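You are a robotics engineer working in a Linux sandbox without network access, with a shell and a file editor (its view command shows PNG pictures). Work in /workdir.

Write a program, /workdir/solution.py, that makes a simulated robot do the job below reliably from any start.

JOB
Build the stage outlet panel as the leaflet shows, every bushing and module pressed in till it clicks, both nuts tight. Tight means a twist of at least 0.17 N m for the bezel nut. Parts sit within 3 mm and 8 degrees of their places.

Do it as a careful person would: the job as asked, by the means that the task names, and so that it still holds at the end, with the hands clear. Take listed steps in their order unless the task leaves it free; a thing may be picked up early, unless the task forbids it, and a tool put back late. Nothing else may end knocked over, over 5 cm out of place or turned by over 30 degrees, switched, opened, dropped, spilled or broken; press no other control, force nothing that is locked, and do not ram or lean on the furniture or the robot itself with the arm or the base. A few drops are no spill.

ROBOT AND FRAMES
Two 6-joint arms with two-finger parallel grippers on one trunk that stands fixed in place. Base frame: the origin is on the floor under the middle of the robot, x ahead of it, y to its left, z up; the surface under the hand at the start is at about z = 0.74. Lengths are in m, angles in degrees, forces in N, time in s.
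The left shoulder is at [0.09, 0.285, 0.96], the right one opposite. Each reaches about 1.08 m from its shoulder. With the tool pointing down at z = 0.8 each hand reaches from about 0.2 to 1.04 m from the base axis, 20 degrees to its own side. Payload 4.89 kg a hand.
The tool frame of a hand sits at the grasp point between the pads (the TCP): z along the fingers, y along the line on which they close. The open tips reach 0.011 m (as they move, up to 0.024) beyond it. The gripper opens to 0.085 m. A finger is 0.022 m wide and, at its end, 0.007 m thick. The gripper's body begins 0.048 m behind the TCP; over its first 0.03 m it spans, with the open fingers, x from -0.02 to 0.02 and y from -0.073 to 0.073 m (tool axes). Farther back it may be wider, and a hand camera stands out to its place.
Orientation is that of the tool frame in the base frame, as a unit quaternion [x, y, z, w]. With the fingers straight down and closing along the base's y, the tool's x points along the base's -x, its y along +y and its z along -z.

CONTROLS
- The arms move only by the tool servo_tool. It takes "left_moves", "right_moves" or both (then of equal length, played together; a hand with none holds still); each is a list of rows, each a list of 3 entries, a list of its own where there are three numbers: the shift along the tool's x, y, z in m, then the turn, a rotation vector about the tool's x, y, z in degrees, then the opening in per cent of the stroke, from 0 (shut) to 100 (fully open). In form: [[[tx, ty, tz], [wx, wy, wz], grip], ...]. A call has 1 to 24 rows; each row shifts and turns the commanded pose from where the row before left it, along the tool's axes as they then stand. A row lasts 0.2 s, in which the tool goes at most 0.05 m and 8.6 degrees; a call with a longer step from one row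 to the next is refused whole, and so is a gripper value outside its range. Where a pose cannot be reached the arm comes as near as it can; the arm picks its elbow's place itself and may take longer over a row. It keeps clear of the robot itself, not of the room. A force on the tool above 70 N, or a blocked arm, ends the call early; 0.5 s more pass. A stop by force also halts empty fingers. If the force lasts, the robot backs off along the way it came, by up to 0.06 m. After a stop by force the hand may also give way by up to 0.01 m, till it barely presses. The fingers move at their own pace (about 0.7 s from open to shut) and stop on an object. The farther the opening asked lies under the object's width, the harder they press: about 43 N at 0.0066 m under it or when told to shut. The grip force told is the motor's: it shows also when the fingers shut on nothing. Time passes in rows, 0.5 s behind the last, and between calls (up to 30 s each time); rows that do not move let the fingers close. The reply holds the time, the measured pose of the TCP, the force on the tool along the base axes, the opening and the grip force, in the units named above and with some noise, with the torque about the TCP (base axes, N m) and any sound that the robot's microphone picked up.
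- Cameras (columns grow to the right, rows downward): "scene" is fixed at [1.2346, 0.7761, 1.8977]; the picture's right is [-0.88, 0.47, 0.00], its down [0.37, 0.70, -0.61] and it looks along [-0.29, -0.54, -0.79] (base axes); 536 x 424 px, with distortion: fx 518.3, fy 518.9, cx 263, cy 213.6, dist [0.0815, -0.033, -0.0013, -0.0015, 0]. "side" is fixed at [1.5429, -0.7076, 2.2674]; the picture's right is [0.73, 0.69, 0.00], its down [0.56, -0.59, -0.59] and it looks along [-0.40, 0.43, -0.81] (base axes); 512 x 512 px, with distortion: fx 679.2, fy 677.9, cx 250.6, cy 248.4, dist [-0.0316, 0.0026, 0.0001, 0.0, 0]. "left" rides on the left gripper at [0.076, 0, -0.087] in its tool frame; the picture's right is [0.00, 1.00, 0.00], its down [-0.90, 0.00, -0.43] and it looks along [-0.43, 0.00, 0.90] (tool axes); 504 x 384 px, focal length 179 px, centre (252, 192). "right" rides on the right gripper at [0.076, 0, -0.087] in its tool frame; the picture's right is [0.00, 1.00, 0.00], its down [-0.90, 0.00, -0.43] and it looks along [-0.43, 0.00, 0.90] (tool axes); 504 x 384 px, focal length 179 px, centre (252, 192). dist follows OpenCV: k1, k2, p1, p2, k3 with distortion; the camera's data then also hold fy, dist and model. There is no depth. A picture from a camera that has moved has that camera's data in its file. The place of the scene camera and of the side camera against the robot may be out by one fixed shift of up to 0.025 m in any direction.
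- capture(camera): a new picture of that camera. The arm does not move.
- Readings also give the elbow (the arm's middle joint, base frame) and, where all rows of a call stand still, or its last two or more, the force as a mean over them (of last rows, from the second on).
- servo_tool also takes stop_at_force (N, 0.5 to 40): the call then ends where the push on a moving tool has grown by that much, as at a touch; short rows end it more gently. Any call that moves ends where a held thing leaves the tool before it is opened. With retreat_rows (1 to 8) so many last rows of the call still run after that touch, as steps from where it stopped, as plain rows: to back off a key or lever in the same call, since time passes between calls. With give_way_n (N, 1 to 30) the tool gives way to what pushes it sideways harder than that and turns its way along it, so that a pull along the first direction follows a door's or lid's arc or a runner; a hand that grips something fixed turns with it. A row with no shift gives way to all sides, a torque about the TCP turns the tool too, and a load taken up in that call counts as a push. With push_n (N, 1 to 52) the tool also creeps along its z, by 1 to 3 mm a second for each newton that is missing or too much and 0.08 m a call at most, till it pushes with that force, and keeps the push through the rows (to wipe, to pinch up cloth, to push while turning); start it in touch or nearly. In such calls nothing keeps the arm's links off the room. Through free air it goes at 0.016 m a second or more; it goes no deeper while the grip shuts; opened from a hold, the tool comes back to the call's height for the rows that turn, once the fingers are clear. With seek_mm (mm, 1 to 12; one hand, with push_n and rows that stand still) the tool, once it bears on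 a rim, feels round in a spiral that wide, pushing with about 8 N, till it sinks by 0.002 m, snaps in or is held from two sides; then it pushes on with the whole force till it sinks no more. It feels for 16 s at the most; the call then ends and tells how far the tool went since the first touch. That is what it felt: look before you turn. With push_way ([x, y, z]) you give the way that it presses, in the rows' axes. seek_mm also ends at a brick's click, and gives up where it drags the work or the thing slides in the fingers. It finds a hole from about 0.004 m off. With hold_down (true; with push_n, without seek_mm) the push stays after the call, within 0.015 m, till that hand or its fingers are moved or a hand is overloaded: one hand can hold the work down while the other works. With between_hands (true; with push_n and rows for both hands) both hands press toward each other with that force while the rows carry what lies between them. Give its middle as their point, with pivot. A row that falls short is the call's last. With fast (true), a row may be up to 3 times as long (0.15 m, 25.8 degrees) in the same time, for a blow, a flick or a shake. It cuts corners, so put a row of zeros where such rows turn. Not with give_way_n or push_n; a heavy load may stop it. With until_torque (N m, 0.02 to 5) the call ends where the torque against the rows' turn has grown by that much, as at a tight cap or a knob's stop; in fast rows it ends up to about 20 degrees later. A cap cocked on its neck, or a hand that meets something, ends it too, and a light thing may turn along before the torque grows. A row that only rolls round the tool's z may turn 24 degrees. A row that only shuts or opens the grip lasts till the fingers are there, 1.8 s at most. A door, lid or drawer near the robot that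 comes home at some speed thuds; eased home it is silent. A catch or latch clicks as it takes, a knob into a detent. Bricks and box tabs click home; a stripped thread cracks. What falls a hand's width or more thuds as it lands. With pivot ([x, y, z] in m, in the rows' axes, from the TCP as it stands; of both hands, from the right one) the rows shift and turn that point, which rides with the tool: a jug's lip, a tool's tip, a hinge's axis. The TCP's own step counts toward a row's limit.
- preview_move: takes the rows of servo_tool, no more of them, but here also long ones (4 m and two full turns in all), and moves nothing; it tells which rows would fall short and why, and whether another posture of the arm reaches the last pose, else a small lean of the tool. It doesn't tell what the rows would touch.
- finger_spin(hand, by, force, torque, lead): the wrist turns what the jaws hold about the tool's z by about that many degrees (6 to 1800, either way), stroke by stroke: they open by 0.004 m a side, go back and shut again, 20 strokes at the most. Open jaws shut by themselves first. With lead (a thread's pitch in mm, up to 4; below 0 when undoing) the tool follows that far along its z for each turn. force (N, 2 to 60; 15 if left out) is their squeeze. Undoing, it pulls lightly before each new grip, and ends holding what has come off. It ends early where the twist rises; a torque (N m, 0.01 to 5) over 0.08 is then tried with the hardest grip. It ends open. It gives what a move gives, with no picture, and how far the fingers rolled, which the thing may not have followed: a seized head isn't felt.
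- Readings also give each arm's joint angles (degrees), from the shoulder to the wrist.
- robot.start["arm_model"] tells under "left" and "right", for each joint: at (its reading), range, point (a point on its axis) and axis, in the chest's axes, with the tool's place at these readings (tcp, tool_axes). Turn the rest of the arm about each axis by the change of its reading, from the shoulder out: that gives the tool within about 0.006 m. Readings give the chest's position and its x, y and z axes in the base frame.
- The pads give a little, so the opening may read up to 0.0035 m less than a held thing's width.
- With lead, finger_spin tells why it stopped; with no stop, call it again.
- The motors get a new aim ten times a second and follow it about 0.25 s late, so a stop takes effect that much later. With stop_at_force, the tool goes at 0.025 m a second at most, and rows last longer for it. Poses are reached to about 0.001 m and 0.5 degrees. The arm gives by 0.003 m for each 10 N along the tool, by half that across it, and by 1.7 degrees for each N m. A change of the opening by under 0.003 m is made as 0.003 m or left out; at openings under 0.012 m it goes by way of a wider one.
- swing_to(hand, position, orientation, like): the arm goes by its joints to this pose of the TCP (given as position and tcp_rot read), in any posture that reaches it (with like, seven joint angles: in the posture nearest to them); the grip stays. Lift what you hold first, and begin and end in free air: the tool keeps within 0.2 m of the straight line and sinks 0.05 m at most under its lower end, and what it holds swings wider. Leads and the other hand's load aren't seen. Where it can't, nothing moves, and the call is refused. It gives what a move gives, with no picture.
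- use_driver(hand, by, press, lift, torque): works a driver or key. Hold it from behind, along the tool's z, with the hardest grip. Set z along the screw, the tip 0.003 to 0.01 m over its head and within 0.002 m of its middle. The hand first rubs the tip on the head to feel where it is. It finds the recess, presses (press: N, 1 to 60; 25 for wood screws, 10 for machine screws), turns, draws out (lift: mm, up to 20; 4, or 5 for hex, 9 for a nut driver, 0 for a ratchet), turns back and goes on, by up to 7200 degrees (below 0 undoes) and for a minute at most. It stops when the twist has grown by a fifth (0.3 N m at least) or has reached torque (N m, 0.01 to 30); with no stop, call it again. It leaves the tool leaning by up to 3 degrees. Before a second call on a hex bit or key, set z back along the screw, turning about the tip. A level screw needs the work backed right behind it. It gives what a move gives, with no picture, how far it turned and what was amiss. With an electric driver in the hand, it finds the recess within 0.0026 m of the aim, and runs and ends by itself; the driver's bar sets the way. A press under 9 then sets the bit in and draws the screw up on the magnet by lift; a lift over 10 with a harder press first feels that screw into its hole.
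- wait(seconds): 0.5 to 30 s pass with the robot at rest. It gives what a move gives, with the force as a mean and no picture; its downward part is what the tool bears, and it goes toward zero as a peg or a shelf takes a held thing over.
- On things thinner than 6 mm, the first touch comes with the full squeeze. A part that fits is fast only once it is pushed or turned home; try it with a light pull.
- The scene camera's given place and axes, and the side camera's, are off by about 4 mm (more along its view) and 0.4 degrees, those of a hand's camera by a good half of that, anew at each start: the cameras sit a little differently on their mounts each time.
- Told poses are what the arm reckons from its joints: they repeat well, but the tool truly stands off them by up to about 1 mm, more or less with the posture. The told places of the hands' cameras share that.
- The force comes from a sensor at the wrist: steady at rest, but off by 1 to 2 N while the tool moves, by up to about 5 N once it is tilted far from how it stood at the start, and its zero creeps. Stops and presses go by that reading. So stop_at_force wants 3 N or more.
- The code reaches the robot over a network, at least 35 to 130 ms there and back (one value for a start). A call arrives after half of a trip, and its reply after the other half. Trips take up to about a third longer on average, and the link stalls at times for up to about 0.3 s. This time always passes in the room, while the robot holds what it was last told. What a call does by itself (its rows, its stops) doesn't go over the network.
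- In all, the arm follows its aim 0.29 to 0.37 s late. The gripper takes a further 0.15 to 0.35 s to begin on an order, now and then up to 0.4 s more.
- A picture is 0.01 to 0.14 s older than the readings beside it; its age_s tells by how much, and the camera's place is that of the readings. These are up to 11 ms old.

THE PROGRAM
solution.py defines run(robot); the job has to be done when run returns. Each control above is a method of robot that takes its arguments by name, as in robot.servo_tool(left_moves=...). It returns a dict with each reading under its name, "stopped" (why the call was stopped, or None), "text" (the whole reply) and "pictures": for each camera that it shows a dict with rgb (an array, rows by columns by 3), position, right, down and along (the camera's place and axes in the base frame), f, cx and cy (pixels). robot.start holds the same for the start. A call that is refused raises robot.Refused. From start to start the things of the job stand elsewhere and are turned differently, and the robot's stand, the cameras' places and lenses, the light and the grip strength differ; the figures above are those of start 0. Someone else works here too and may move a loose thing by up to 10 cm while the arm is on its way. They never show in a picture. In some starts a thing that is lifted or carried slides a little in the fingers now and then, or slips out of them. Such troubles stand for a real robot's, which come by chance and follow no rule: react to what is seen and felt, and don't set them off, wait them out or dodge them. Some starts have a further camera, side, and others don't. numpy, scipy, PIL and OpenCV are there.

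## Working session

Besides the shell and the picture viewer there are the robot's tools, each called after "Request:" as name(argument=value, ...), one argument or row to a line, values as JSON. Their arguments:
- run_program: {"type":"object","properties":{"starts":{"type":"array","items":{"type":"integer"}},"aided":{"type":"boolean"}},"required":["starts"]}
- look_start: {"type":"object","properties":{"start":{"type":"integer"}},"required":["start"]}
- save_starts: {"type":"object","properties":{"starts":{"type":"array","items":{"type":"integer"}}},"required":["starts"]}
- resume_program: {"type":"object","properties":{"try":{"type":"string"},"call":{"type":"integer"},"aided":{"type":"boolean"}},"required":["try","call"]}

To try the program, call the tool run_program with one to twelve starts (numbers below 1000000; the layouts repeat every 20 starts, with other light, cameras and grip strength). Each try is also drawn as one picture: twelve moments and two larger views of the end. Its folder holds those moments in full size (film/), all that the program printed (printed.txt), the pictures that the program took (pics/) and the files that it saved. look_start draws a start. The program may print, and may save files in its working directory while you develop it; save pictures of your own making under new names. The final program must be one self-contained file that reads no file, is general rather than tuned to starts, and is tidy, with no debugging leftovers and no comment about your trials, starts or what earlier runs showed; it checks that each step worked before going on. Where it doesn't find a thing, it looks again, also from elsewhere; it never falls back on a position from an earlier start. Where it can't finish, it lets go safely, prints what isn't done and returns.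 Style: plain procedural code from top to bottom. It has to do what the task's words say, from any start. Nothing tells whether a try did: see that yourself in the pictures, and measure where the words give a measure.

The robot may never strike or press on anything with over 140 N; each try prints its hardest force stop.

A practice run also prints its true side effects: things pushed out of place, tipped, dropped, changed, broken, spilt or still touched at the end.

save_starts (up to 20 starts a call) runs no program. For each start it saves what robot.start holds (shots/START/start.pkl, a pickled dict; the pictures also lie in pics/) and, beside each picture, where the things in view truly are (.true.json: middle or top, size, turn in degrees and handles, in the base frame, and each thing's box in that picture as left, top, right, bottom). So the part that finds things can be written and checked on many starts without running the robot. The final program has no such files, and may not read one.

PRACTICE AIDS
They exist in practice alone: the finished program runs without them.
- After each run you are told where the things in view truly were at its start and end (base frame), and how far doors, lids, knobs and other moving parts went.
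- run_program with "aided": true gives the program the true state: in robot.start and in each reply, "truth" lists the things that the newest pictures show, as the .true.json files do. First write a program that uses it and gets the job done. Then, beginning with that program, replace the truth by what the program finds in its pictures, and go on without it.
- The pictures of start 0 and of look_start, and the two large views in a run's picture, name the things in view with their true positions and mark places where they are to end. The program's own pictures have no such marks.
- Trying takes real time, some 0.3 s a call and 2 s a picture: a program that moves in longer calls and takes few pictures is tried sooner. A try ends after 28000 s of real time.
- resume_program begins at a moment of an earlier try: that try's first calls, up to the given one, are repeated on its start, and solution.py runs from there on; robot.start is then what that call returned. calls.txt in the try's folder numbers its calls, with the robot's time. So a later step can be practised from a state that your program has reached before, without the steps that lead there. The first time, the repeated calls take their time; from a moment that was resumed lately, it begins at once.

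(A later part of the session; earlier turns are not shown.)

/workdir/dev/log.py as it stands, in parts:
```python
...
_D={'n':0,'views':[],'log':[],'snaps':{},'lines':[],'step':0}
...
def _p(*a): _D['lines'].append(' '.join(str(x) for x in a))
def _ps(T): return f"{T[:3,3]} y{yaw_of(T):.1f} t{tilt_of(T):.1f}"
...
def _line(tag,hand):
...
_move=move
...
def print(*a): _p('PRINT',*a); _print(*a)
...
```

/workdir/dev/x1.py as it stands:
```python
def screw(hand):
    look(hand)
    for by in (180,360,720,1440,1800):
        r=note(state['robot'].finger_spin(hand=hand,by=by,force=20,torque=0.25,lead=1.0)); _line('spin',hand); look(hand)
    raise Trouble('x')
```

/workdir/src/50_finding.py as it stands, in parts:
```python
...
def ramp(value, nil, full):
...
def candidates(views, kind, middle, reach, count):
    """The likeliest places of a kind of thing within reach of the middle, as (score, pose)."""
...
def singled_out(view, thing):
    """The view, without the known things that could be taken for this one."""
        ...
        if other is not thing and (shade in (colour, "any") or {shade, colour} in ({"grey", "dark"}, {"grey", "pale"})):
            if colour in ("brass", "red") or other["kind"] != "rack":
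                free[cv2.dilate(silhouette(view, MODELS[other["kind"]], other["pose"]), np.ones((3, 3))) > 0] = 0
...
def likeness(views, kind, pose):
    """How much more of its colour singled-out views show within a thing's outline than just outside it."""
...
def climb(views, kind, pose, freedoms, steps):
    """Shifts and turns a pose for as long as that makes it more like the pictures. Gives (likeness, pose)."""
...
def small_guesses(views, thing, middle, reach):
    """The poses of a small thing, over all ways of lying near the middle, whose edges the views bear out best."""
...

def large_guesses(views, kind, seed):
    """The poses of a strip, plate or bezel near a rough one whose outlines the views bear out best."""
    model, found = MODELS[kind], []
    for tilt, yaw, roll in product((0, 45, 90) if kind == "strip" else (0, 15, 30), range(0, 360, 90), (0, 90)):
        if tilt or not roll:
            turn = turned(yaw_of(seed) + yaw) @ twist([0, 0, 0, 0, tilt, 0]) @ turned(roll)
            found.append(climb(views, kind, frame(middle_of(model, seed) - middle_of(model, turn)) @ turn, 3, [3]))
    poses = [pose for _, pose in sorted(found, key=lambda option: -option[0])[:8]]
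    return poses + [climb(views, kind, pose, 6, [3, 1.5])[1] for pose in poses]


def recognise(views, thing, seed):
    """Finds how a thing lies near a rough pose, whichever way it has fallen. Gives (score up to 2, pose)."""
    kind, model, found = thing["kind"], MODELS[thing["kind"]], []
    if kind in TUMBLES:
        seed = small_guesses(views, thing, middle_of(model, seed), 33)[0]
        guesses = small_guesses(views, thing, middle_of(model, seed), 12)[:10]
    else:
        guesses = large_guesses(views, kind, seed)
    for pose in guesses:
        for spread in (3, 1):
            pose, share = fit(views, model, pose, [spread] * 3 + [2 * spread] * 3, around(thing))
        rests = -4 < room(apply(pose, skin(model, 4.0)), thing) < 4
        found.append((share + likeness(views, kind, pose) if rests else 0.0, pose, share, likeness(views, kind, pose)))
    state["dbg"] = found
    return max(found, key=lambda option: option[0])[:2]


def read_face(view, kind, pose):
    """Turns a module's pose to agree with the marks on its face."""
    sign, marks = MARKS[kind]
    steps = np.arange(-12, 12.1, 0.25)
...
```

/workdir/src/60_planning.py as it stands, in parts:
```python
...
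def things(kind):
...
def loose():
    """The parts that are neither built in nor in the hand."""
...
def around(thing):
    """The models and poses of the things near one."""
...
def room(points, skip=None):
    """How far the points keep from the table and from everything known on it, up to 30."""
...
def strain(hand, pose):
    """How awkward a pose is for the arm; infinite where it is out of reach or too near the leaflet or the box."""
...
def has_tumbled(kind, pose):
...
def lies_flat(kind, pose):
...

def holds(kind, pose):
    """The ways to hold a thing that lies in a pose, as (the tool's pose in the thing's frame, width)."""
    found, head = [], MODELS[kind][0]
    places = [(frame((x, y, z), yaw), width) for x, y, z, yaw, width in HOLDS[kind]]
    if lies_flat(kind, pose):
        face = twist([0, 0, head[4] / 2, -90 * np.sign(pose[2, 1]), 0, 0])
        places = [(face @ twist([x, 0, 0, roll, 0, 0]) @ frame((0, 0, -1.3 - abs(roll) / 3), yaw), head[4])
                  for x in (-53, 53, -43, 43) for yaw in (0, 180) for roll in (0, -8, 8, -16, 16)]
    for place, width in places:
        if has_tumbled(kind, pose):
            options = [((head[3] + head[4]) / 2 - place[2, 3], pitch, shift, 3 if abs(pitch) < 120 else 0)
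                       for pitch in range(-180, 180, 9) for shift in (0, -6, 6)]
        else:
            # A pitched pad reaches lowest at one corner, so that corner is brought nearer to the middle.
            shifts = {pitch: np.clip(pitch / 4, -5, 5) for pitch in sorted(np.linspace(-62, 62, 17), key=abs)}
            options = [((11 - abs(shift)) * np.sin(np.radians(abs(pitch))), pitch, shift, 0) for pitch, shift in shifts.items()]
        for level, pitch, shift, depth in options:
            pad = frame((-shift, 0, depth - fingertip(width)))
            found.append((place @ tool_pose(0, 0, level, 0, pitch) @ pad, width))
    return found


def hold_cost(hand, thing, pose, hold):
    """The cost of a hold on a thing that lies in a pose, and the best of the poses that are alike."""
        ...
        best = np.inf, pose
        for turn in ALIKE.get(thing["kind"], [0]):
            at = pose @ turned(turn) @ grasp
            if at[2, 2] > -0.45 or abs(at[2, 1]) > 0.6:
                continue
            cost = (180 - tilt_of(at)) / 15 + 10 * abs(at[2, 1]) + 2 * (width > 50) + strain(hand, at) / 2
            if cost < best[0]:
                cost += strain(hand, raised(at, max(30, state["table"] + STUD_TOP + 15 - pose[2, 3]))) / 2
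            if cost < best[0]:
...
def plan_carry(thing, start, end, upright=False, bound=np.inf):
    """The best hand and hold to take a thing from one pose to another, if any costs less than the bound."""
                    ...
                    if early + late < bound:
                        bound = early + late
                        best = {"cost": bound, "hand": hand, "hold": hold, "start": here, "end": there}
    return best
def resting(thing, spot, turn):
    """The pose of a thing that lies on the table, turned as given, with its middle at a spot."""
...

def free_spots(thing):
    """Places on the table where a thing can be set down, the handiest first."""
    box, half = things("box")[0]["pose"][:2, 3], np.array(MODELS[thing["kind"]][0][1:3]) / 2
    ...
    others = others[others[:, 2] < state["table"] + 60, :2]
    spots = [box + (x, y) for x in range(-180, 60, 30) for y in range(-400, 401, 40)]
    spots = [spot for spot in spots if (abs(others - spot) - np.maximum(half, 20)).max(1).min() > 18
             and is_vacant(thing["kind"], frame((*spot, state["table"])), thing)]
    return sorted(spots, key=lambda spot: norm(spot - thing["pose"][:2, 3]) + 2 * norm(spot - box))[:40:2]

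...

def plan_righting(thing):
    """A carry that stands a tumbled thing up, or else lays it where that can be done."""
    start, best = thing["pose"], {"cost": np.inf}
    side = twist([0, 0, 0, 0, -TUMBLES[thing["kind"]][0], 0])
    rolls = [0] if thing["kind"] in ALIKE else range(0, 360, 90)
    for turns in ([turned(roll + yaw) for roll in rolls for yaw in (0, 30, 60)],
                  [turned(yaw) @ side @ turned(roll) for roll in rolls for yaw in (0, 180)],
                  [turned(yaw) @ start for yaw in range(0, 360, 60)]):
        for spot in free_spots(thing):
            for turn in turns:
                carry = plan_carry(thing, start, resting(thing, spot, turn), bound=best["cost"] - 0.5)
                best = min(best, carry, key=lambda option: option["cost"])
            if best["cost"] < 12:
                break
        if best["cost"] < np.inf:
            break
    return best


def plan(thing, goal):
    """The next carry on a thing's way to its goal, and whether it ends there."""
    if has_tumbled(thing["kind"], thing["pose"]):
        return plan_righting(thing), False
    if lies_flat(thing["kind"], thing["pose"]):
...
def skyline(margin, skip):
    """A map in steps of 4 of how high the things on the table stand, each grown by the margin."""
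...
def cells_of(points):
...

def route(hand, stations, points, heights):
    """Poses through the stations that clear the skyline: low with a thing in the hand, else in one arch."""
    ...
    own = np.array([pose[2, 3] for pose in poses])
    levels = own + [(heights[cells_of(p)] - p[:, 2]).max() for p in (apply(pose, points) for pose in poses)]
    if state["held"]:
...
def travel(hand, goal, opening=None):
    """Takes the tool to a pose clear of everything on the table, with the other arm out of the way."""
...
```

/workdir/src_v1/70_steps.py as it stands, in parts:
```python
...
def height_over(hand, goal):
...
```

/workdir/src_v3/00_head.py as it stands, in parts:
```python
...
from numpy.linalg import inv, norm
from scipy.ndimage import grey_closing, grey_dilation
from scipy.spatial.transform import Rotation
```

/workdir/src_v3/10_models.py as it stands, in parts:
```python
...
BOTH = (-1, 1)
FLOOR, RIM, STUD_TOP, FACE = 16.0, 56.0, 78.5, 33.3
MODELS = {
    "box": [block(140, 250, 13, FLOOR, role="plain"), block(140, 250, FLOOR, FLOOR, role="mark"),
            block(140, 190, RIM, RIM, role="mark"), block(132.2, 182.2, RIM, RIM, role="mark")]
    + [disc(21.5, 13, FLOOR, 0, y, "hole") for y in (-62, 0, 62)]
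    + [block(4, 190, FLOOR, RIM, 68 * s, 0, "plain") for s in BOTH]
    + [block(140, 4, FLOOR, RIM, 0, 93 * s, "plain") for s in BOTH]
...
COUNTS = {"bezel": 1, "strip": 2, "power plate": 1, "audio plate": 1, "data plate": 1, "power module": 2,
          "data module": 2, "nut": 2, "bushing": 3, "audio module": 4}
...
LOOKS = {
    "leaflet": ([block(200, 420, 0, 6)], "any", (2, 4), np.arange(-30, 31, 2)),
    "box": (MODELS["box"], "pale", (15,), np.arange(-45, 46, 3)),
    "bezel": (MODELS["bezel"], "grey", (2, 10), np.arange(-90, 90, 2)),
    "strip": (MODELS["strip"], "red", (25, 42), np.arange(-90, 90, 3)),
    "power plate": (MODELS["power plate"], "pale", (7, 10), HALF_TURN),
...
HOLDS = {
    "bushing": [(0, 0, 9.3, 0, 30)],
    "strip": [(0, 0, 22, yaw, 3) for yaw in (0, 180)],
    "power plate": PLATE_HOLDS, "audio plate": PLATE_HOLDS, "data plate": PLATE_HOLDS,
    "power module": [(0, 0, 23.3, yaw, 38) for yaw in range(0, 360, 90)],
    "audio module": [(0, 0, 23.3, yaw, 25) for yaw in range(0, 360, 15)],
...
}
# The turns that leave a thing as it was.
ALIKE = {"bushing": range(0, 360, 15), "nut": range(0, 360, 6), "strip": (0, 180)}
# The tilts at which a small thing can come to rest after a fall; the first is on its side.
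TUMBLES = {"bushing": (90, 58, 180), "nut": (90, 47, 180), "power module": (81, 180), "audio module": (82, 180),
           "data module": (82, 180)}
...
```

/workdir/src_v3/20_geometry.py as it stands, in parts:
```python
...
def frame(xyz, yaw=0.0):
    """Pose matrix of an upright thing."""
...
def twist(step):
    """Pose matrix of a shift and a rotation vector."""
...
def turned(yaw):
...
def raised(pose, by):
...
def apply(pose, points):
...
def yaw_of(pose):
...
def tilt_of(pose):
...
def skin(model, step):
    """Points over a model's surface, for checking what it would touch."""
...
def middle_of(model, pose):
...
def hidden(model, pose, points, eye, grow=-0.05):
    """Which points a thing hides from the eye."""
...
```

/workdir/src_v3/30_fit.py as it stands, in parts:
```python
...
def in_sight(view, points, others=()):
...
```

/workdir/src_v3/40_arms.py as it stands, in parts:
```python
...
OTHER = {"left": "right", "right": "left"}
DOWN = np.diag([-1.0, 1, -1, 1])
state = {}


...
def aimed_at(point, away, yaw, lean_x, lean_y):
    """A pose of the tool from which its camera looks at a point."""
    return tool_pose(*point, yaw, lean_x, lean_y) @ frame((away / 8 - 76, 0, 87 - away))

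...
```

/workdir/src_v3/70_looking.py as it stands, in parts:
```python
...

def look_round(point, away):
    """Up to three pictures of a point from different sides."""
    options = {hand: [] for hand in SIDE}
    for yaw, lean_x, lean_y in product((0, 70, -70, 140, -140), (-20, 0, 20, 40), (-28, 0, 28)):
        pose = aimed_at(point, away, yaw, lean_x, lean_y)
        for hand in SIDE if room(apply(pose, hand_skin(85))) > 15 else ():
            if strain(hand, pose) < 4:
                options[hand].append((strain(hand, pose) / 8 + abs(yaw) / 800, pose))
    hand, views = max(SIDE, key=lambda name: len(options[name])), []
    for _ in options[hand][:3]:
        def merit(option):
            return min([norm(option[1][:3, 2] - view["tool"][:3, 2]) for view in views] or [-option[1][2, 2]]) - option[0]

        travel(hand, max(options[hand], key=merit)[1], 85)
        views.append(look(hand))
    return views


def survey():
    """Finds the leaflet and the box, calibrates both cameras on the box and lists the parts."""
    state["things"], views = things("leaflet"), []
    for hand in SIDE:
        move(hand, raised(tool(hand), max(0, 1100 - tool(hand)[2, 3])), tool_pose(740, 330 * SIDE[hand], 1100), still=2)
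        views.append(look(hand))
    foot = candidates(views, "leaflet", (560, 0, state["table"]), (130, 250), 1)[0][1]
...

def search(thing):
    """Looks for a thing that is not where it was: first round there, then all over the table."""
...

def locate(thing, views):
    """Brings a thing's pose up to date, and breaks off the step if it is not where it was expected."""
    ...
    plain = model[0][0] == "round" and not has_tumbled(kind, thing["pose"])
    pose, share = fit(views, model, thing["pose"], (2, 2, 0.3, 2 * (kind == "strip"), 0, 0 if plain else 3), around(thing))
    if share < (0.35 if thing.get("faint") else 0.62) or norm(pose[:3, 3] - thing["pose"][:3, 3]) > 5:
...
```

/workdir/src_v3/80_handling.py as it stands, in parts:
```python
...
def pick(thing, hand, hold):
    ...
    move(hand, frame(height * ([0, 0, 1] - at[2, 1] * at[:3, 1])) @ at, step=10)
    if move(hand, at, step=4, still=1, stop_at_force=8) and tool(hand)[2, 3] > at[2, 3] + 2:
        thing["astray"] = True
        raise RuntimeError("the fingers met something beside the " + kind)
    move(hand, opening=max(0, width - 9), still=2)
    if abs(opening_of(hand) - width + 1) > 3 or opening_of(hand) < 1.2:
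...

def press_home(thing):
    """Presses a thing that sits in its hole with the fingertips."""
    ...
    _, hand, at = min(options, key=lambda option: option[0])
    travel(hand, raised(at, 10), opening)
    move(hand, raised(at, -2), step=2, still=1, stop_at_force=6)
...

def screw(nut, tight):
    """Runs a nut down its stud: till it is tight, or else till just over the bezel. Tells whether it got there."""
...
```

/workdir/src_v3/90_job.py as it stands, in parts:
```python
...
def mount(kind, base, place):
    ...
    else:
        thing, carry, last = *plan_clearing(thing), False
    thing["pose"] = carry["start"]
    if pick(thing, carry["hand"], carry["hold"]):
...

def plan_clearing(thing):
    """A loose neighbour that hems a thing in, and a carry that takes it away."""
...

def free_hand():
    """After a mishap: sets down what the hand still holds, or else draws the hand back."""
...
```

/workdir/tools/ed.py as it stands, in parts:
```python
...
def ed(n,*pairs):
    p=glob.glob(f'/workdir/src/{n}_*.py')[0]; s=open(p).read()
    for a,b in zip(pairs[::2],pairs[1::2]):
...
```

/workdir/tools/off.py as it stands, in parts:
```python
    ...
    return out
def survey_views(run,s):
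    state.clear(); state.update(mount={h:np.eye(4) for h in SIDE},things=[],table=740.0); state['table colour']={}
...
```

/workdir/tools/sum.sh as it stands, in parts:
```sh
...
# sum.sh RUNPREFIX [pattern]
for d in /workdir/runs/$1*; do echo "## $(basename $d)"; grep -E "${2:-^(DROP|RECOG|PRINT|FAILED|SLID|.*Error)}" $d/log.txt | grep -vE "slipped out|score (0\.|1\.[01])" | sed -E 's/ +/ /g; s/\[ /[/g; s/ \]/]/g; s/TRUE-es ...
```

View /workdir/v/a.png

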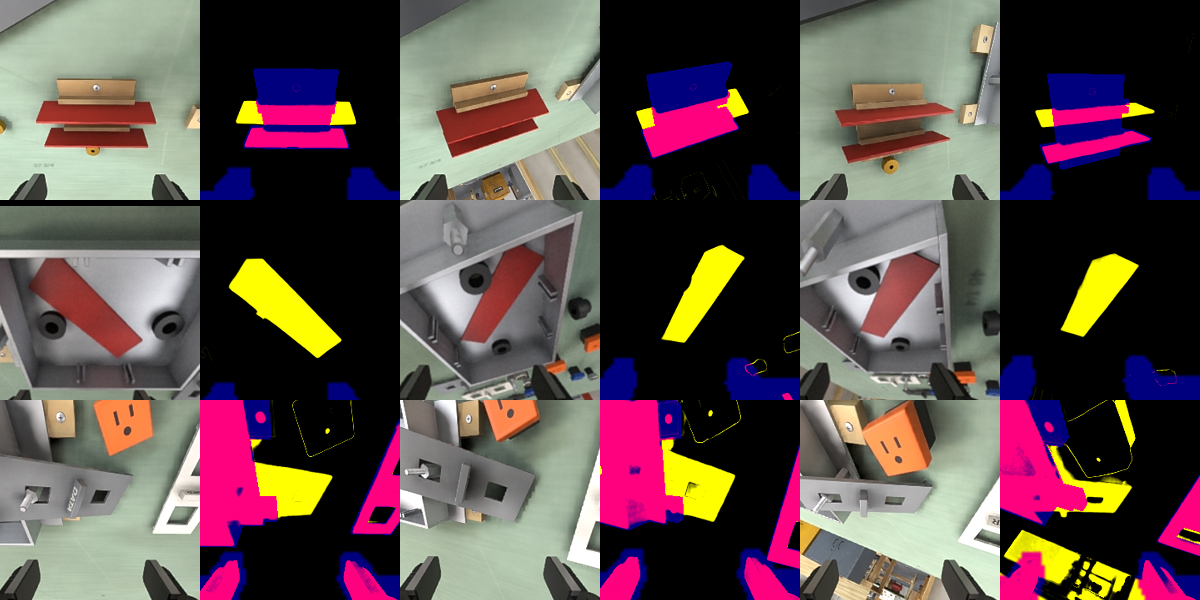

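```bash
cd /workdir && python3 - <<'E'
exec(open('tools/ed.py').read())
import re
def cut(n,start,end,new):
    p=glob.glob(f'/workdir/src/{n}_*.py')[0]; s=open(p).read(); i=s.index(start); j=s.index(end,i)
    open(p,'w').write(s[:i]+new+s[j:])
open('tools/ed.py','a').write('''def cut(n,start,end,new):
    p=glob.glob(f'/workdir/src/{n}_*.py')[0]; s=open(p).read(); i=s.index(start); j=s.index(end,i)
    open(p,'w').write(s[:i]+new+s[j:])
''')
ed(50,'if colour in ("brass", "red") or other','if colour == "brass" or other')
cut(50,'def large_guesses','def read_face','''def large_guesses(views, kind, seed):
    """The poses of a strip, plate or bezel near a rough one whose outlines the views bear out best."""
    model, found = MODELS[kind], []
    for roll, pitch in product((0, -30, 30, -60, 60, 90) if kind == "strip" else (0, -20, 20), (0, -15, 15, -35, 35)):
        turn = turned(yaw_of(seed)) @ twist([0, 0, 0, 0, pitch, 0]) @ twist([0, 0, 0, roll, 0, 0])
        found.append(climb(views, kind, frame(middle_of(model, seed) - middle_of(model, turn)) @ turn, 3, [3]))
    poses = [pose for _, pose in sorted(found, key=lambda option: -option[0])[:6]]
    return poses + [climb(views, kind, pose, 6, [3, 1.5])[1] for pose in poses]


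def recognise(views, thing, seed):
    """Finds how a thing lies near a rough pose, whichever way it has fallen. Gives (score, pose)."""
    kind, model = thing["kind"], MODELS[thing["kind"]]

    def best_of(guesses):
        found = []
        for pose in guesses:
            for spread in (3, 1):
                pose, share = fit(views, model, pose, [spread] * 3 + [2 * spread] * 3, around(thing))
            rests = -4 < room(apply(pose, skin(model, 4.0)), thing) < 4
            found.append((rests * (share + likeness(views, kind, pose) / 3), pose))
        return max(found, key=lambda option: option[0])

    if kind in TUMBLES:
        seed = small_guesses(views, thing, middle_of(model, seed), 36)[0]
        return best_of(small_guesses(views, thing, middle_of(model, seed), 12)[:8])
    seed = best_of(large_guesses(views, kind, seed))[1]
    return best_of(seed @ frame((x, 0, 0)) for x in (0, -6, 6, -12, 12, -18, 18))


''')
ed(10,'''# The turns that leave a thing as it was.
ALIKE = {"bushing": range(0, 360, 15), "nut": range(0, 360, 6), "strip": (0, 180)}
''','''# The turns that leave a thing as it was, and those that leave its shape as it was.
ALIKE = {"bushing": range(0, 360, 15), "nut": range(0, 360, 6), "strip": (0, 180)}
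SAME_SHAPE = {"bushing": range(0, 360, 10), "nut": range(0, 360, 10), "audio module": range(0, 360, 10),
              "power module": range(0, 360, 90), "data module": (0, 180)}
''')
cut(60,'def holds(','def hold_cost','''def holds(kind, pose):
    """The ways to hold a thing that lies in a pose, as (the tool's pose in the thing's frame, width)."""
    _, length, breadth, neck, top = MODELS[kind][0][:5]
    places = [(frame((x, y, z), yaw), width) for x, y, z, yaw, width in HOLDS[kind]]
    # A pitched pad reaches lowest at one corner, so that corner is brought nearer to the middle.
    shifts = [(pitch, np.clip(pitch / 4, -5, 5)) for pitch in sorted(np.linspace(-62, 62, 17), key=abs)] + [(0, -5), (0, 5)]
    options = [((11 - abs(shift)) * np.sin(np.radians(abs(pitch))), pitch, shift, 0) for pitch, shift in shifts]
    if lies_flat(kind, pose):
        face = twist([0, 0, top / 2, -90 * np.sign(pose[2, 1]), 0, 0])
        places = [(face @ twist([x, 0, 0, roll, 0, 0]) @ frame((0, 0, -1.3 - abs(roll) / 3), yaw), top)
                  for x in (-53, 53, -43, 43) for yaw in (0, 180) for roll in (0, -8, 8, -16, 16)]
    elif has_tumbled(kind, pose):
        places = [(frame((0, 0, (neck + top) / 2), yaw), width) for width, yaw in {length: 90, breadth: 0}.items()]
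        places += [(twist([0, 0, top / 2, 90 * s, 0, 0]), top) for s in BOTH if abs(pose[2, 2]) < 0.3]
        options = [(0, pitch, shift, 3 if abs(pitch) < 120 else 0) for shift in (0, -6, 6) for pitch in range(-180, 180, 15)]
    return [(place @ tool_pose(0, 0, level, 0, pitch) @ frame((-shift, 0, depth - fingertip(width))), width)
            for level, pitch, shift, depth in options for place, width in places]


''')
ed(60,'''        for turn in ALIKE.get(thing["kind"], [0]):
            at =''','''        for turn in (SAME_SHAPE if has_tumbled(thing["kind"], thing["pose"]) else ALIKE).get(thing["kind"], [0]):
            at =''',
'''                        bound = early + late
                        best = {"cost": bound, "hand"''','''                        bound = early + late - 0.2
                        best = {"cost": early + late, "hand"''',
'def free_spots(thing):','def free_spots(thing, margin=18):','for y in range(-400, 401, 40)]','for y in range(-560, 561, 40)]','.max(1).min() > 18','.max(1).min() > margin')
cut(60,'def plan_righting','def plan(','''def plan_righting(thing):
    """A carry that stands a tumbled thing up, or else lays it on its side where that can be done."""
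    spots = free_spots(thing, 90)[:4]

    def first_good(start, ends):
        best = {"cost": np.inf}
        for end in ends:
            best = min(best, plan_carry(thing, start, end, bound=best["cost"] - 1), key=lambda carry: carry["cost"])
            if best["cost"] < 11:
                break
        return best

    standing = [resting(thing, spot, turned(yaw)) for spot in spots for yaw in (0, 90)]
    direct = first_good(thing["pose"], standing)
    if direct["cost"] < 14 or plan_carry(thing, thing["pose"], thing["pose"])["cost"] == np.inf:
        return direct
    side = twist([0, 0, 0, 0, TUMBLES[thing["kind"]][0], 0])
    lying = [resting(thing, spot, turned(yaw) @ side @ turned(roll)) for spot in spots for yaw in (180, 90, -90) for roll in (0, 90)]
    other = first_good(thing["pose"], (pose for pose in lying if first_good(pose, standing)["cost"] < 12))
    return direct if direct["cost"] < other["cost"] + 12 else other


''')
cut(70,'def look_round','def survey','''def look_round(point, away):
    """Up to three pictures of a point from different sides."""
    options, heights, points = {hand: [] for hand in SIDE}, skyline(30, None), hand_skin(85)
    for yaw, lean_x, lean_y in product((0, 70, -70, 140, -140), (-20, 0, 20, 40), (-28, 0, 28)):
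        for extra in (0, 15, 30, 45, 70):
            pose = aimed_at(point, away + extra, yaw, lean_x, lean_y)
            if height_over(heights, apply(pose, points)) > 0:
                screened = any(hidden(MODELS[t["kind"]], t["pose"], [point], apply(pose, CAMERA))[0]
                               for t in things("box") + things("leaflet"))
                for hand in SIDE:
                    if strain(hand, pose) < 4 and strain(hand, raised(pose, 60)) < np.inf:
                        options[hand].append((strain(hand, pose) / 8 + abs(yaw) / 800 + extra / 300 + screened, pose))
                break
    hand, views = max(SIDE, key=lambda name: len(options[name])), []
    for _ in options[hand][:3]:
        def merit(option):
            return min([norm(option[1][:3, 2] - view["tool"][:3, 2]) for view in views] or [-option[1][2, 2]]) - option[0]

        travel(hand, max(options[hand], key=merit)[1], 85)
        views.append(look(hand))
    return views


''')
ed(40,'DOWN = np.diag([-1.0, 1, -1, 1])\n','DOWN = np.diag([-1.0, 1, -1, 1])\nCAMERA = np.array([76.0, 0, -87])\n','frame((away / 8 - 76, 0, 87 - away))','frame((away / 8, 0, -away) - CAMERA)')
ed(60,'''def route(hand''','''def height_over(heights, points):
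    """How far points keep over a skyline."""
    return (points[:, 2] - heights[cells_of(points)]).min()


def route(hand''','levels = own + [(heights[cells_of(p)] - p[:, 2]).max() for p in (apply(pose, points) for pose in poses)]','levels = own - [height_over(heights, apply(pose, points)) for pose in poses]')
cut(70,'def search','def locate','''def sightings(views, thing, spot, reach):
    """Rough poses near a spot where views agree on a thing's colour and something bears it, the likeliest first."""
    kind, heights, found = thing["kind"], skyline(0, thing), []
    model, _, levels, _ = LOOKS[kind]
    cut = skin(model[:1], 6.0) * [1, 1, 0] + [0, 0, np.mean(levels)]
    for level in (-32, -18, 0, 16, 34, 50, 66) if views else ():
        for score, pose in candidates(views, kind, (*spot, state["table"] + level), (reach, reach), 8):
            points = apply(pose, cut)
            over = points[:, 2] - heights[cells_of(points)]
            seen = sum(in_sight(view, points, [(MODELS["leaflet"], things("leaflet")[0]["pose"])]).mean() for view in views)
            on_table = (abs(pose[:2, 3] - (820, 0)) < (330, 660)).all()
            if score > 0.15 and over.min() < 36 and over.max() > 0 and seen > len(views) / 2 and on_table:
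                found.append((score, pose))
    return [pose for _, pose in sorted(found, key=lambda option: -option[0])]


def levelled(thing, pose):
    """A pose that has been found, set right where the thing lies level."""
    kind, model = thing["kind"], MODELS[thing["kind"]]
    if kind == "strip" and pose[2, 2] < 0:
        pose = pose @ twist([0, 0, model[0][4], 180, 0, 0])
    roll = 90 * np.sign(pose[2, 1]) * lies_flat(kind, pose)
    turn = turned(yaw_of(pose)) @ twist([0, 0, 0, roll, 0, 0])
    level = frame(middle_of(model, pose) - middle_of(model, turn)) @ turn
    return level if abs(apply(level - pose, skin(model, 8.0))).max() < 1.8 else pose


def search(thing):
    """Looks for a thing that is not where it was: first round there and on the box, then all over the table."""
    kind, model, last = thing["kind"], MODELS[thing["kind"]], thing["pose"]
    spots, tried = sorted(product((700, 980), range(-440, 441, 220)), key=lambda spot: norm(spot - last[:2, 3])), []
    on_box = [things("box")[0]["pose"] @ frame((x, y, FLOOR)) for x in (-35, 35) for y in (-105, -35, 35, 105) if kind in TUMBLES]
    on_box.sort(key=lambda pose: norm(pose[:3, 3] - last[:3, 3]))
    heights = skyline(0, thing)

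    def views_of(spot, away):
        point = np.array([*spot, heights[cells_of(np.array([spot]))][0] + 12])
        return [singled_out(view, thing) for view in look_round(point, away)]

    for spot in [last[:2, 3]] + spots:
        wide, seeds = views_of(spot, 250), []
        for seed in sightings(wide, thing, spot, 170):
            if all(norm(seed[:2, 3] - other[:2, 3]) > 30 for other in tried + seeds):
                seeds.append(seed)
        seeds, on_box = seeds[:2] + on_box, []
        for seed in seeds:
            tried.append(seed)
            close = views_of(seed[:2, 3], 115 + max(model[0][1:3]) / 2) or wide
            if close:
                thing["pose"] = (sightings(close, thing, seed[:2, 3], 30) + [seed])[-1 if kind in TUMBLES else 0]
                score, pose = recognise(close, thing, thing["pose"])
                if score > 0.8:
                    pose = levelled(thing, pose)
                    if kind not in TUMBLES and pose[:3, 0] @ last[:3, 0] < 0:
                        pose = pose @ turned(180)
                    # A thing that turns up where it was doubted is just hard to make out.
                    thing.update(pose=pose, astray=False, faint=norm(middle_of(model, pose) - middle_of(model, last)) < 2)
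                    return
                thing["pose"] = last
    thing["astray"] = False


''')
ed(70,'''    pose, share = fit(views, model, thing["pose"], (2, 2, 0.3, 2 * (kind == "strip"), 0, 0 if plain else 3), around(thing))''',
'''    leans = kind == "strip" and not lies_flat(kind, thing["pose"])
    pose, share = fit(views, model, thing["pose"], (2, 2, 0.3, 2 * leans, 0, 0 if plain else 3), around(thing))''')
ed(80,'''    if move(hand, at, step=4, still=1, stop_at_force=8) and tool(hand)[2, 3] > at[2, 3] + 2:
        thing["astray"] = True
        raise RuntimeError("the fingers met something beside the " + kind)
''','''    # A flat strip is so low that the fingertips feel for what it lies on.
    flat = lies_flat(kind, thing["pose"])
    if move(hand, raised(at, -3 * flat), step=4, still=1, stop_at_force=8 - 3 * flat) and tool(hand)[2, 3] > at[2, 3] + 2:
        thing["astray"] = True
        raise RuntimeError("the fingers met something beside the " + kind)
    if flat:
        move(hand, raised(tool(hand), 1.2), step=3, still=1)
''',
'''def screw(''','''def drag(thing):
    """Draws a thing that the fingers cannot get round into the open, with a light press on its top."""
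    kind, model = thing["kind"], MODELS[thing["kind"]]
    points, options = apply(thing["pose"], skin(model, 4.0)), []
    top = apply(thing["pose"], [HOLDS[kind][0][0], 0, model[0][4] / 2 + model[0][3] / 4])
    top[2] = skyline(5, None)[cells_of(top[None])][0] - 5
    steps = skyline(2, thing) - points[:, 2].min()
    space = np.minimum(4 * distance_transform_edt((steps < 7) & (steps > -20)), 40)
    for bearing, length in product(np.radians(range(0, 360, 30)), (15, 30, 50, 70)):
        shift = length * np.array([np.cos(bearing), np.sin(bearing), 0])
        if min(room(points + part * shift + [0, 0, 3], thing) for part in np.linspace(0.2, 1, 9)) > 0:
            options.append((length / 8 - space[cells_of(points + shift)].mean(), shift))
    thing["astray"] = True
    for _, shift in sorted(options, key=lambda option: option[0])[:6]:
        hand, at = fingertips_on(thing, top, 0, shift)
        if hand:
            travel(hand, raised(at, 12), 0)
            if move(hand, raised(at, -10), step=3, still=1, stop_at_force=5):
                touch = raised(tool(hand), -1.5)
                move(hand, touch, frame(shift) @ touch, step=6, still=1, stop_at_force=20)
            move(hand, raised(tool(hand), 25), step=8, still=1)
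            return
    raise RuntimeError("there is no hold on the " + kind)


def screw(''')
cut(80,'def press_home','    travel(hand, raised(at, 10), opening)','''def fingertips_on(thing, top, opening, shift=(0, 0, 0)):
    """The hand and its pose to press on a point of a thing and to shift from there; no hand if there is no room."""
    options = [(99, None, None)]
    for hand, yaw, pitch in product(SIDE, range(0, 360, 30), (0, 10, -10, 20, -20, 30, -30, 45, -45)):
        at = frame(top, yaw) @ tool_pose(0, 0, 0, 0, pitch) @ frame((-11 * np.sign(pitch), 0, -fingertip(opening)))
        cost = strain(hand, at) + strain(hand, raised(at, 50)) + strain(hand, frame(shift) @ at) + abs(pitch) / 5
        if cost < options[-1][0] and min(room(apply(pose, hand_skin(opening)), thing) for pose in (at, frame(shift) @ at)) > 1:
            options.append((cost, hand, at))
    return options[-1][1:]


def press_home(thing):
    """Presses a thing that sits in its hole with the fingertips."""
    opening = 14 * (thing["kind"] == "bushing")
    hand, at = fingertips_on(thing, apply(thing["pose"], [0, 0, MODELS[thing["kind"]][0][4]]), opening)
    if not hand:
        raise RuntimeError("there is no room to press the " + thing["kind"])
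''')
cut(90,'def plan_clearing','def free_hand','')
ed(90,'''        thing, carry, last = *plan_clearing(thing), False
''','''        return drag(thing)
''')
ed('00','import grey_closing','import distance_transform_edt, grey_closing')
E
sed -i 's/^        f=state.get.*$//; s/ rank {j} share.*{time.time()-t0:.0f}s/ score {sc:.2f} {time.time()-t0:.0f}s/' tools/rec.py
cat > tools/rp.py <<'E'
"""rp.py RUN... : replay sightings and plans for found things"""
exec(open('/workdir/tools/off.py').read())
INV={v:k for k,v in NAMES.items()}
for run in sys.argv[1:]:
    D=LOG(run); seen=[]
    for ns,i,seed,T0,s in D.get('recog',[]):
        if None in ns or not ns: continue
        vs=[VIEW(run,n) for n in ns]; t=state['things'][i]; k=t['kind']; m=MODELS[k]; c=middle_of(m,seed)
        ts=[x for v in vs for x in v['truth'] or [] if x['name']==INV.get(k,k) and norm(np.array(x['centre'][:2])*1000-c[:2])<30 and x['tilt']>15]
        if k not in TUMBLES or (not ts and (s<1.2 or tilt_of(T0)<15)) or any(norm(c-p)<20 for p in seen) or len(seen)>2: continue
        seen.append(c); sc,T=recognise([singled_out(v,t) for v in vs],t,seed); t['pose']=T
        for _ in range(3):
            if not has_tumbled(k,t['pose']): break
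            t0=time.time(); state['costs']={}; c=plan_righting(t); h=c.get('hand')
            print(run[4:],k[:5],middle_of(m,t['pose']).round(),round(tilt_of(t['pose'])),f"cost {c['cost']:.1f} {time.time()-t0:.0f}s",*([h[0],c['hold'][1],tool_coordinates(h,c['start']@c['hold'][0])[3:].round(),tool_coordinates(h,c['end']@c['hold'][0]).round(),round(tilt_of(c['end']))] if h else []),flush=True)
            if not h: break
            t['pose']=c['end']
E
python3 tools/rp.py 020_start12 020_start13 021_start0 > /tmp/o1 2>&1 & python3 tools/rp.py 020_start15 020_start16 021_start19 > /tmp/o2 2>&1; wait; cat /tmp/o1 /tmp/o2 | tr -s ' '
```

```text
start12 bushi [836. -2. 764.] 179 cost 11.2 83s r 30 [-0. 29. 1.] [ 895. -540. 761. 90. -0. -60.] 90
start12 bushi [ 895. -560. 754.] 90 cost 7.5 2s r 30 [90. -0. 30.] [ 889. -577. 763. -110. 21. 56.] 0
start12 bushi [801. -48. 783.] 113 cost inf 1s
start13 bushi [745. 23. 752.] 55 cost 4.0 1s l 30 [-61. 4. -9.] [834. 570. 771. 90. -0. -45.] 0
start13 bushi [757. -98. 749.] 180 cost inf 79s
start0 bushi [762. -50. 754.] 89 cost 3.3 20s l 30 [-29. 12. -7.] [675. 440. 775. 0. 15. 0.] 90
start0 bushi [685. 440. 755.] 90 cost 6.0 2s l 30 [-0. 30. 0.] [696. 454. 763. 50. -39. -46.] 0
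start0 audio [902. 209. 757.] 180 cost 9.0 7s l 24.3 [ 90. -0. -60.] [685. 430. 768. 90. 0. 38.] 82
start0 audio [685. 439. 751.] 82 cost 5.5 2s l 24.3 [ 90. -0. -52.] [674. 439. 785. -0. 30. 0.] 0
start0 audio [864. 207. 752.] 82 cost 3.9 15s l 24.3 [-173. 7. 10.] [677. 399. 774. 0. -8. 0.] 82
start0 audio [685. 399. 751.] 82 cost 5.5 1s l 24.3 [-0. 22. 0.] [699. 411. 778. 40. -46. -39.] 0
start15 bushi [837. -14. 765.] 179 cost 10.1 6s l 30 [-120. -16. -26.] [685. 460. 761. -90. 0. 60.] 90
start15 bushi [685. 479. 755.] 90 cost 6.0 2s l 30 [ 90. 0. -60.] [675. 479. 771. -0. 30. 0.] 0
start15 bushi [744. 47. 755.] 90 cost 0.3 8s l 18 [-90. -0. -0.] [686. 479. 779. 90. -0. 0.] 90
start15 bushi [686. 479. 755.] 90 cost 6.0 1s l 30 [ 0. 30. 0.] [697. 493. 763. 50. -39. -46.] 0
start16 bushi [761. 123. 755.] 90 cost 1.2 11s l 18 [-104. -2. -10.] [685. 526. 780. 90. -0. 0.] 90
start16 bushi [685. 520. 755.] 90 cost 6.0 1s l 30 [ 0. 30. 0.] [694. 535. 764. 60. -30. -52.] 0
start19 nut [ 859. -142. 749.] 178 cost 6.6 42s r 22.2 [100. -4. 28.] [ 745. -378. 762. -90. 0. 60.] 90
start19 nut [ 745. -360. 750.] 90 cost 7.4 3s r 22.2 [-90. 0. -45.] [ 755. -348. 765. 50. -29. -34.] 0
start19 nut [ 805. -287. 751.] 92 cost 1.1 8s r 15 [89. -2. 0.] [ 745. -360. 775. -90. -0. 0.] 90
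start19 nut [ 745. -360. 750.] 90 cost 6.3 4s r 22.2 [-0. 45. 0.] [ 755. -348. 765. 50. -29. -34.] 0
```

```bash
cd /workdir && python3 - <<'E'
exec(open('tools/ed.py').read())
cut(60,'def plan_righting','def plan(','''def plan_righting(thing):
    """A carry that stands a tumbled thing up, or lays it on its side for that, or at least takes it into the open."""
    kind, start, roomy = thing["kind"], thing["pose"], free_spots(thing, 90)[:3]
    rolls, side = (0,) if MODELS[kind][0][0] == "round" else (0, 90), twist([0, 0, 0, 0, TUMBLES[kind][0], 0])
    standing = [resting(thing, spot, turned(roll)) for spot in free_spots(thing, 45)[:2] + roomy for roll in rolls]
    lying = [resting(thing, spot, turned(yaw) @ side @ turned(roll)) for spot, yaw, roll in product(roomy, (180, 90, -90), rolls)]
    as_is = [resting(thing, spot, turned(yaw) @ start) for spot in roomy for yaw in range(0, 360, 60)]

    def first_good(pose, ends):
        best = {"cost": np.inf}
        for end in ends:
            carry = plan_carry(thing, pose, end, bound=best["cost"] - 1)
            if carry["cost"] < np.inf and (ends is not lying or first_good(end, standing)["cost"] < 13):
                best = carry
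            if best["cost"] < 12:
                break
        return best

    best = first_good(start, standing)
    for ends, bearable in ((lying, 15), (as_is, 22)):
        if best["cost"] > bearable:
            best = min(best, first_good(start, ends), key=lambda carry: carry["cost"])
    return best


''')
ed(60,'''            cost = (180 - tilt_of(at)) / 15 + 10 * abs(at[2, 1]) + 2 * (width > 50) + strain(hand, at) / 2
            if cost < best[0]:
''','''            lean = 180 - tilt_of(at)
            cost = lean / 15 + ramp(lean, 45, 60) + 10 * abs(at[2, 1]) + 2 * (width > 50)
            if cost < best[0]:
                cost += strain(hand, at) / 2
            if cost < best[0]:
''')
E
cat > dev/drop.py <<'E'
_KINDS=globals().get('_KINDS') or list(COUNTS)
_m2=move; _dropped=set()
def move(hand,*poses,**k):
    fr=_sys._getframe(1); t=state['held']
    if t and fr.f_code.co_name=='travel' and fr.f_back.f_code.co_name=='insert' and t['kind'] in _KINDS and _D['step'] not in _dropped:
        _dropped.add(_D['step']); rng=np.random.default_rng(int(abs(state['box']['left'][0,3])*1e6)%99991+_D['step'])
        n=int(rng.integers(1,max(2,len(poses)-1)))
        _m2(hand,*poses[:n],step=20); _move(hand,*poses[n:n+3],opening=t['width']+9,step=20,still=1)
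        _p('DROP',t['kind'],_ps(tool(hand)@t['in hand'])); lose(hand)
    o=_move(hand,*poses,**k); _line(fr.f_code.co_name,hand); return o
_pp=persist; _print=lambda *a:None
def persist(step,*a):
    if step is not mount: return _pp(step,*a)
    try: ok=_pp(step,*a)
    except KeyboardInterrupt:
        if _D['step']>_LAST: raise
        ok=False
    except Exception:
        _p(_tb.format_exc().replace('Traceback','TRACE')); ok=False
    if not ok:
        _p('FAILED',a[0])
        try: free_hand()
        except RuntimeError: pass
        ts=[t for t in loose() if t['kind']==a[0] and 'in hand' in t]
        for t in ts[:1]: t['placed']=True; t['astray']=False
        if 'plate' in a[0] or a[0] in ('bezel','nut'): raise KeyboardInterrupt
    return True
_s3=search
def search(thing):
    n=len(_D.get('recog',[])); _D['recog0']=n; return _s3(thing)
_r3=recognise
def recognise(*a):
    if len(_D.get('recog',[]))-_D['recog0']>13: raise KeyboardInterrupt
    return _r3(*a)
_MAXSEARCH=6
E
sed -i 's/score (0\\.|1\\.\[01\])/score 0\\.[0-5]/' tools/sum.sh; sed -i 's/\^(DROP|RECOG|/^(DROP|DRAG|RECOG|/' tools/sum.sh
cat >> dev/log.py <<'E'
_drag=drag
def drag(t):
    _p('DRAG',t['kind']); return _drag(t)
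E
python3 tools/rp.py 020_start12 020_start13 > /tmp/o1 2>&1 & python3 tools/rec.py l2 020_start15 020_start12 > /tmp/o2 2>&1; wait; cat /tmp/o1 /tmp/o2 | tr -s ' '; cat tools/sum.sh
```

```text
start12 bushi [836. -2. 764.] 179 cost 12.2 11s r 30 [-0. 29. 1.] [ 895. -540. 761. 90. -0. -60.] 90
start12 bushi [ 895. -560. 754.] 90 cost 8.1 4s r 30 [-90. -0. 45.] [718. -94. 767. 100. -8. 44.] 0
start12 bushi [801. -48. 783.] 113 cost inf 3s
start13 bushi [745. 23. 752.] 55 cost 4.0 2s l 30 [-61. 4. -9.] [834. 530. 771. 90. -0. -45.] 0
start13 bushi [757. -98. 749.] 180 cost 1.4 6s l 30 [10. 0. 0.] [834. 560. 768. 10. 0. 0.] 180
start13 bushi [834. 560. 749.] 180 cost 6.4 11s l 30 [10. 45. 8.] [834. 543. 767. -90. 0. 45.] 90
start13 bushi [834. 560. 754.] 90 cost 6.3 8s l 30 [ 90. 0. -45.] [ 720. -66. 767. -110. -15. -42.] 0
0 0_start15 433 strip [857. -18. 757.] tilt 90 got 90 err 1.0 score 1.20 5s
1 0_start15 502 strip [860. -21. 757.] tilt 90 got 90 err 0.8 score 1.21 6s
2 0_start15 781 data pl [902. 183. 752.] tilt 179 got 1 err 5.8 score 0.85 14s
3 0_start12 1436 strip [ 897. -275. 765.] tilt 8 got 7 err 0.6 score 1.13 5s
4 0_start12 2115 data pl [964. 169. 754.] tilt 6 got 6 err 0.8 score 1.09 14s
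5 0_start12 2138 data pl [876. 147. 781.] tilt 29 got 36 err 44.4 score 0.00 15s
6 0_start12 2204 audio p [905. 221. 754.] tilt 4 got 5 err 1.1 score 1.04 19s
7 0_start12 2248 power p [961. 126. 759.] tilt 7 got 7 err 0.8 score 1.11 19s
#!/bin/bash
# sum.sh RUNPREFIX [pattern]
for d in /workdir/runs/$1*; do echo "## $(basename $d)"; grep -E "${2:-^(DROP|DRAG|RECOG|PRINT|FAILED|SLID|.*Error)}" $d/log.txt | grep -vE "slipped out|score 0\.[0-5]" | sed -E 's/ +/ /g; s/\[ /[/g; s/ \]/]/g; s/TRUE-est/TE/; s/PRINT Trying again: /! /; s/RECOG [a-z ]+\[[0-9, ]*\] seed .* -> /R /; s/ \([0-9.]+s\)//; s/([0-9])\.[0-9]?([] ]|$)/\1\2/g; s/-0([] ])/0\1/g' | cut -c1-150 | awk '/^DROP/{n=0} n++<6 || /^FAILED/' | tr '\n' '|' | sed 's/|DROP/\nDROP/g'; echo; done
```

```bash
cd /workdir && python3 - <<'E'
exec(open('tools/ed.py').read())
ed(60,'def free_spots(thing, margin=18):','def free_spots(thing, margin=18, pull=2.0):',
'''"""Places on the table where a thing can be set down, the handiest first."""''','''"""Places on the table where a thing can be set down: first those near to it and, by the pull, to the box."""''',
'+ 2 * norm(spot - box))','+ pull * norm(spot - box))','free_spots(thing, 90)','free_spots(thing, 90, 0.5)','free_spots(thing, 45)','free_spots(thing, 45, 0.5)')
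E
(echo '_KINDS=["audio module","data module","power module","bezel","nut"]'; cat dev/drop.py) > dev/x1.py; python3 tools/mk.py extra=dev/x1.py
```

```text
(no output)
```

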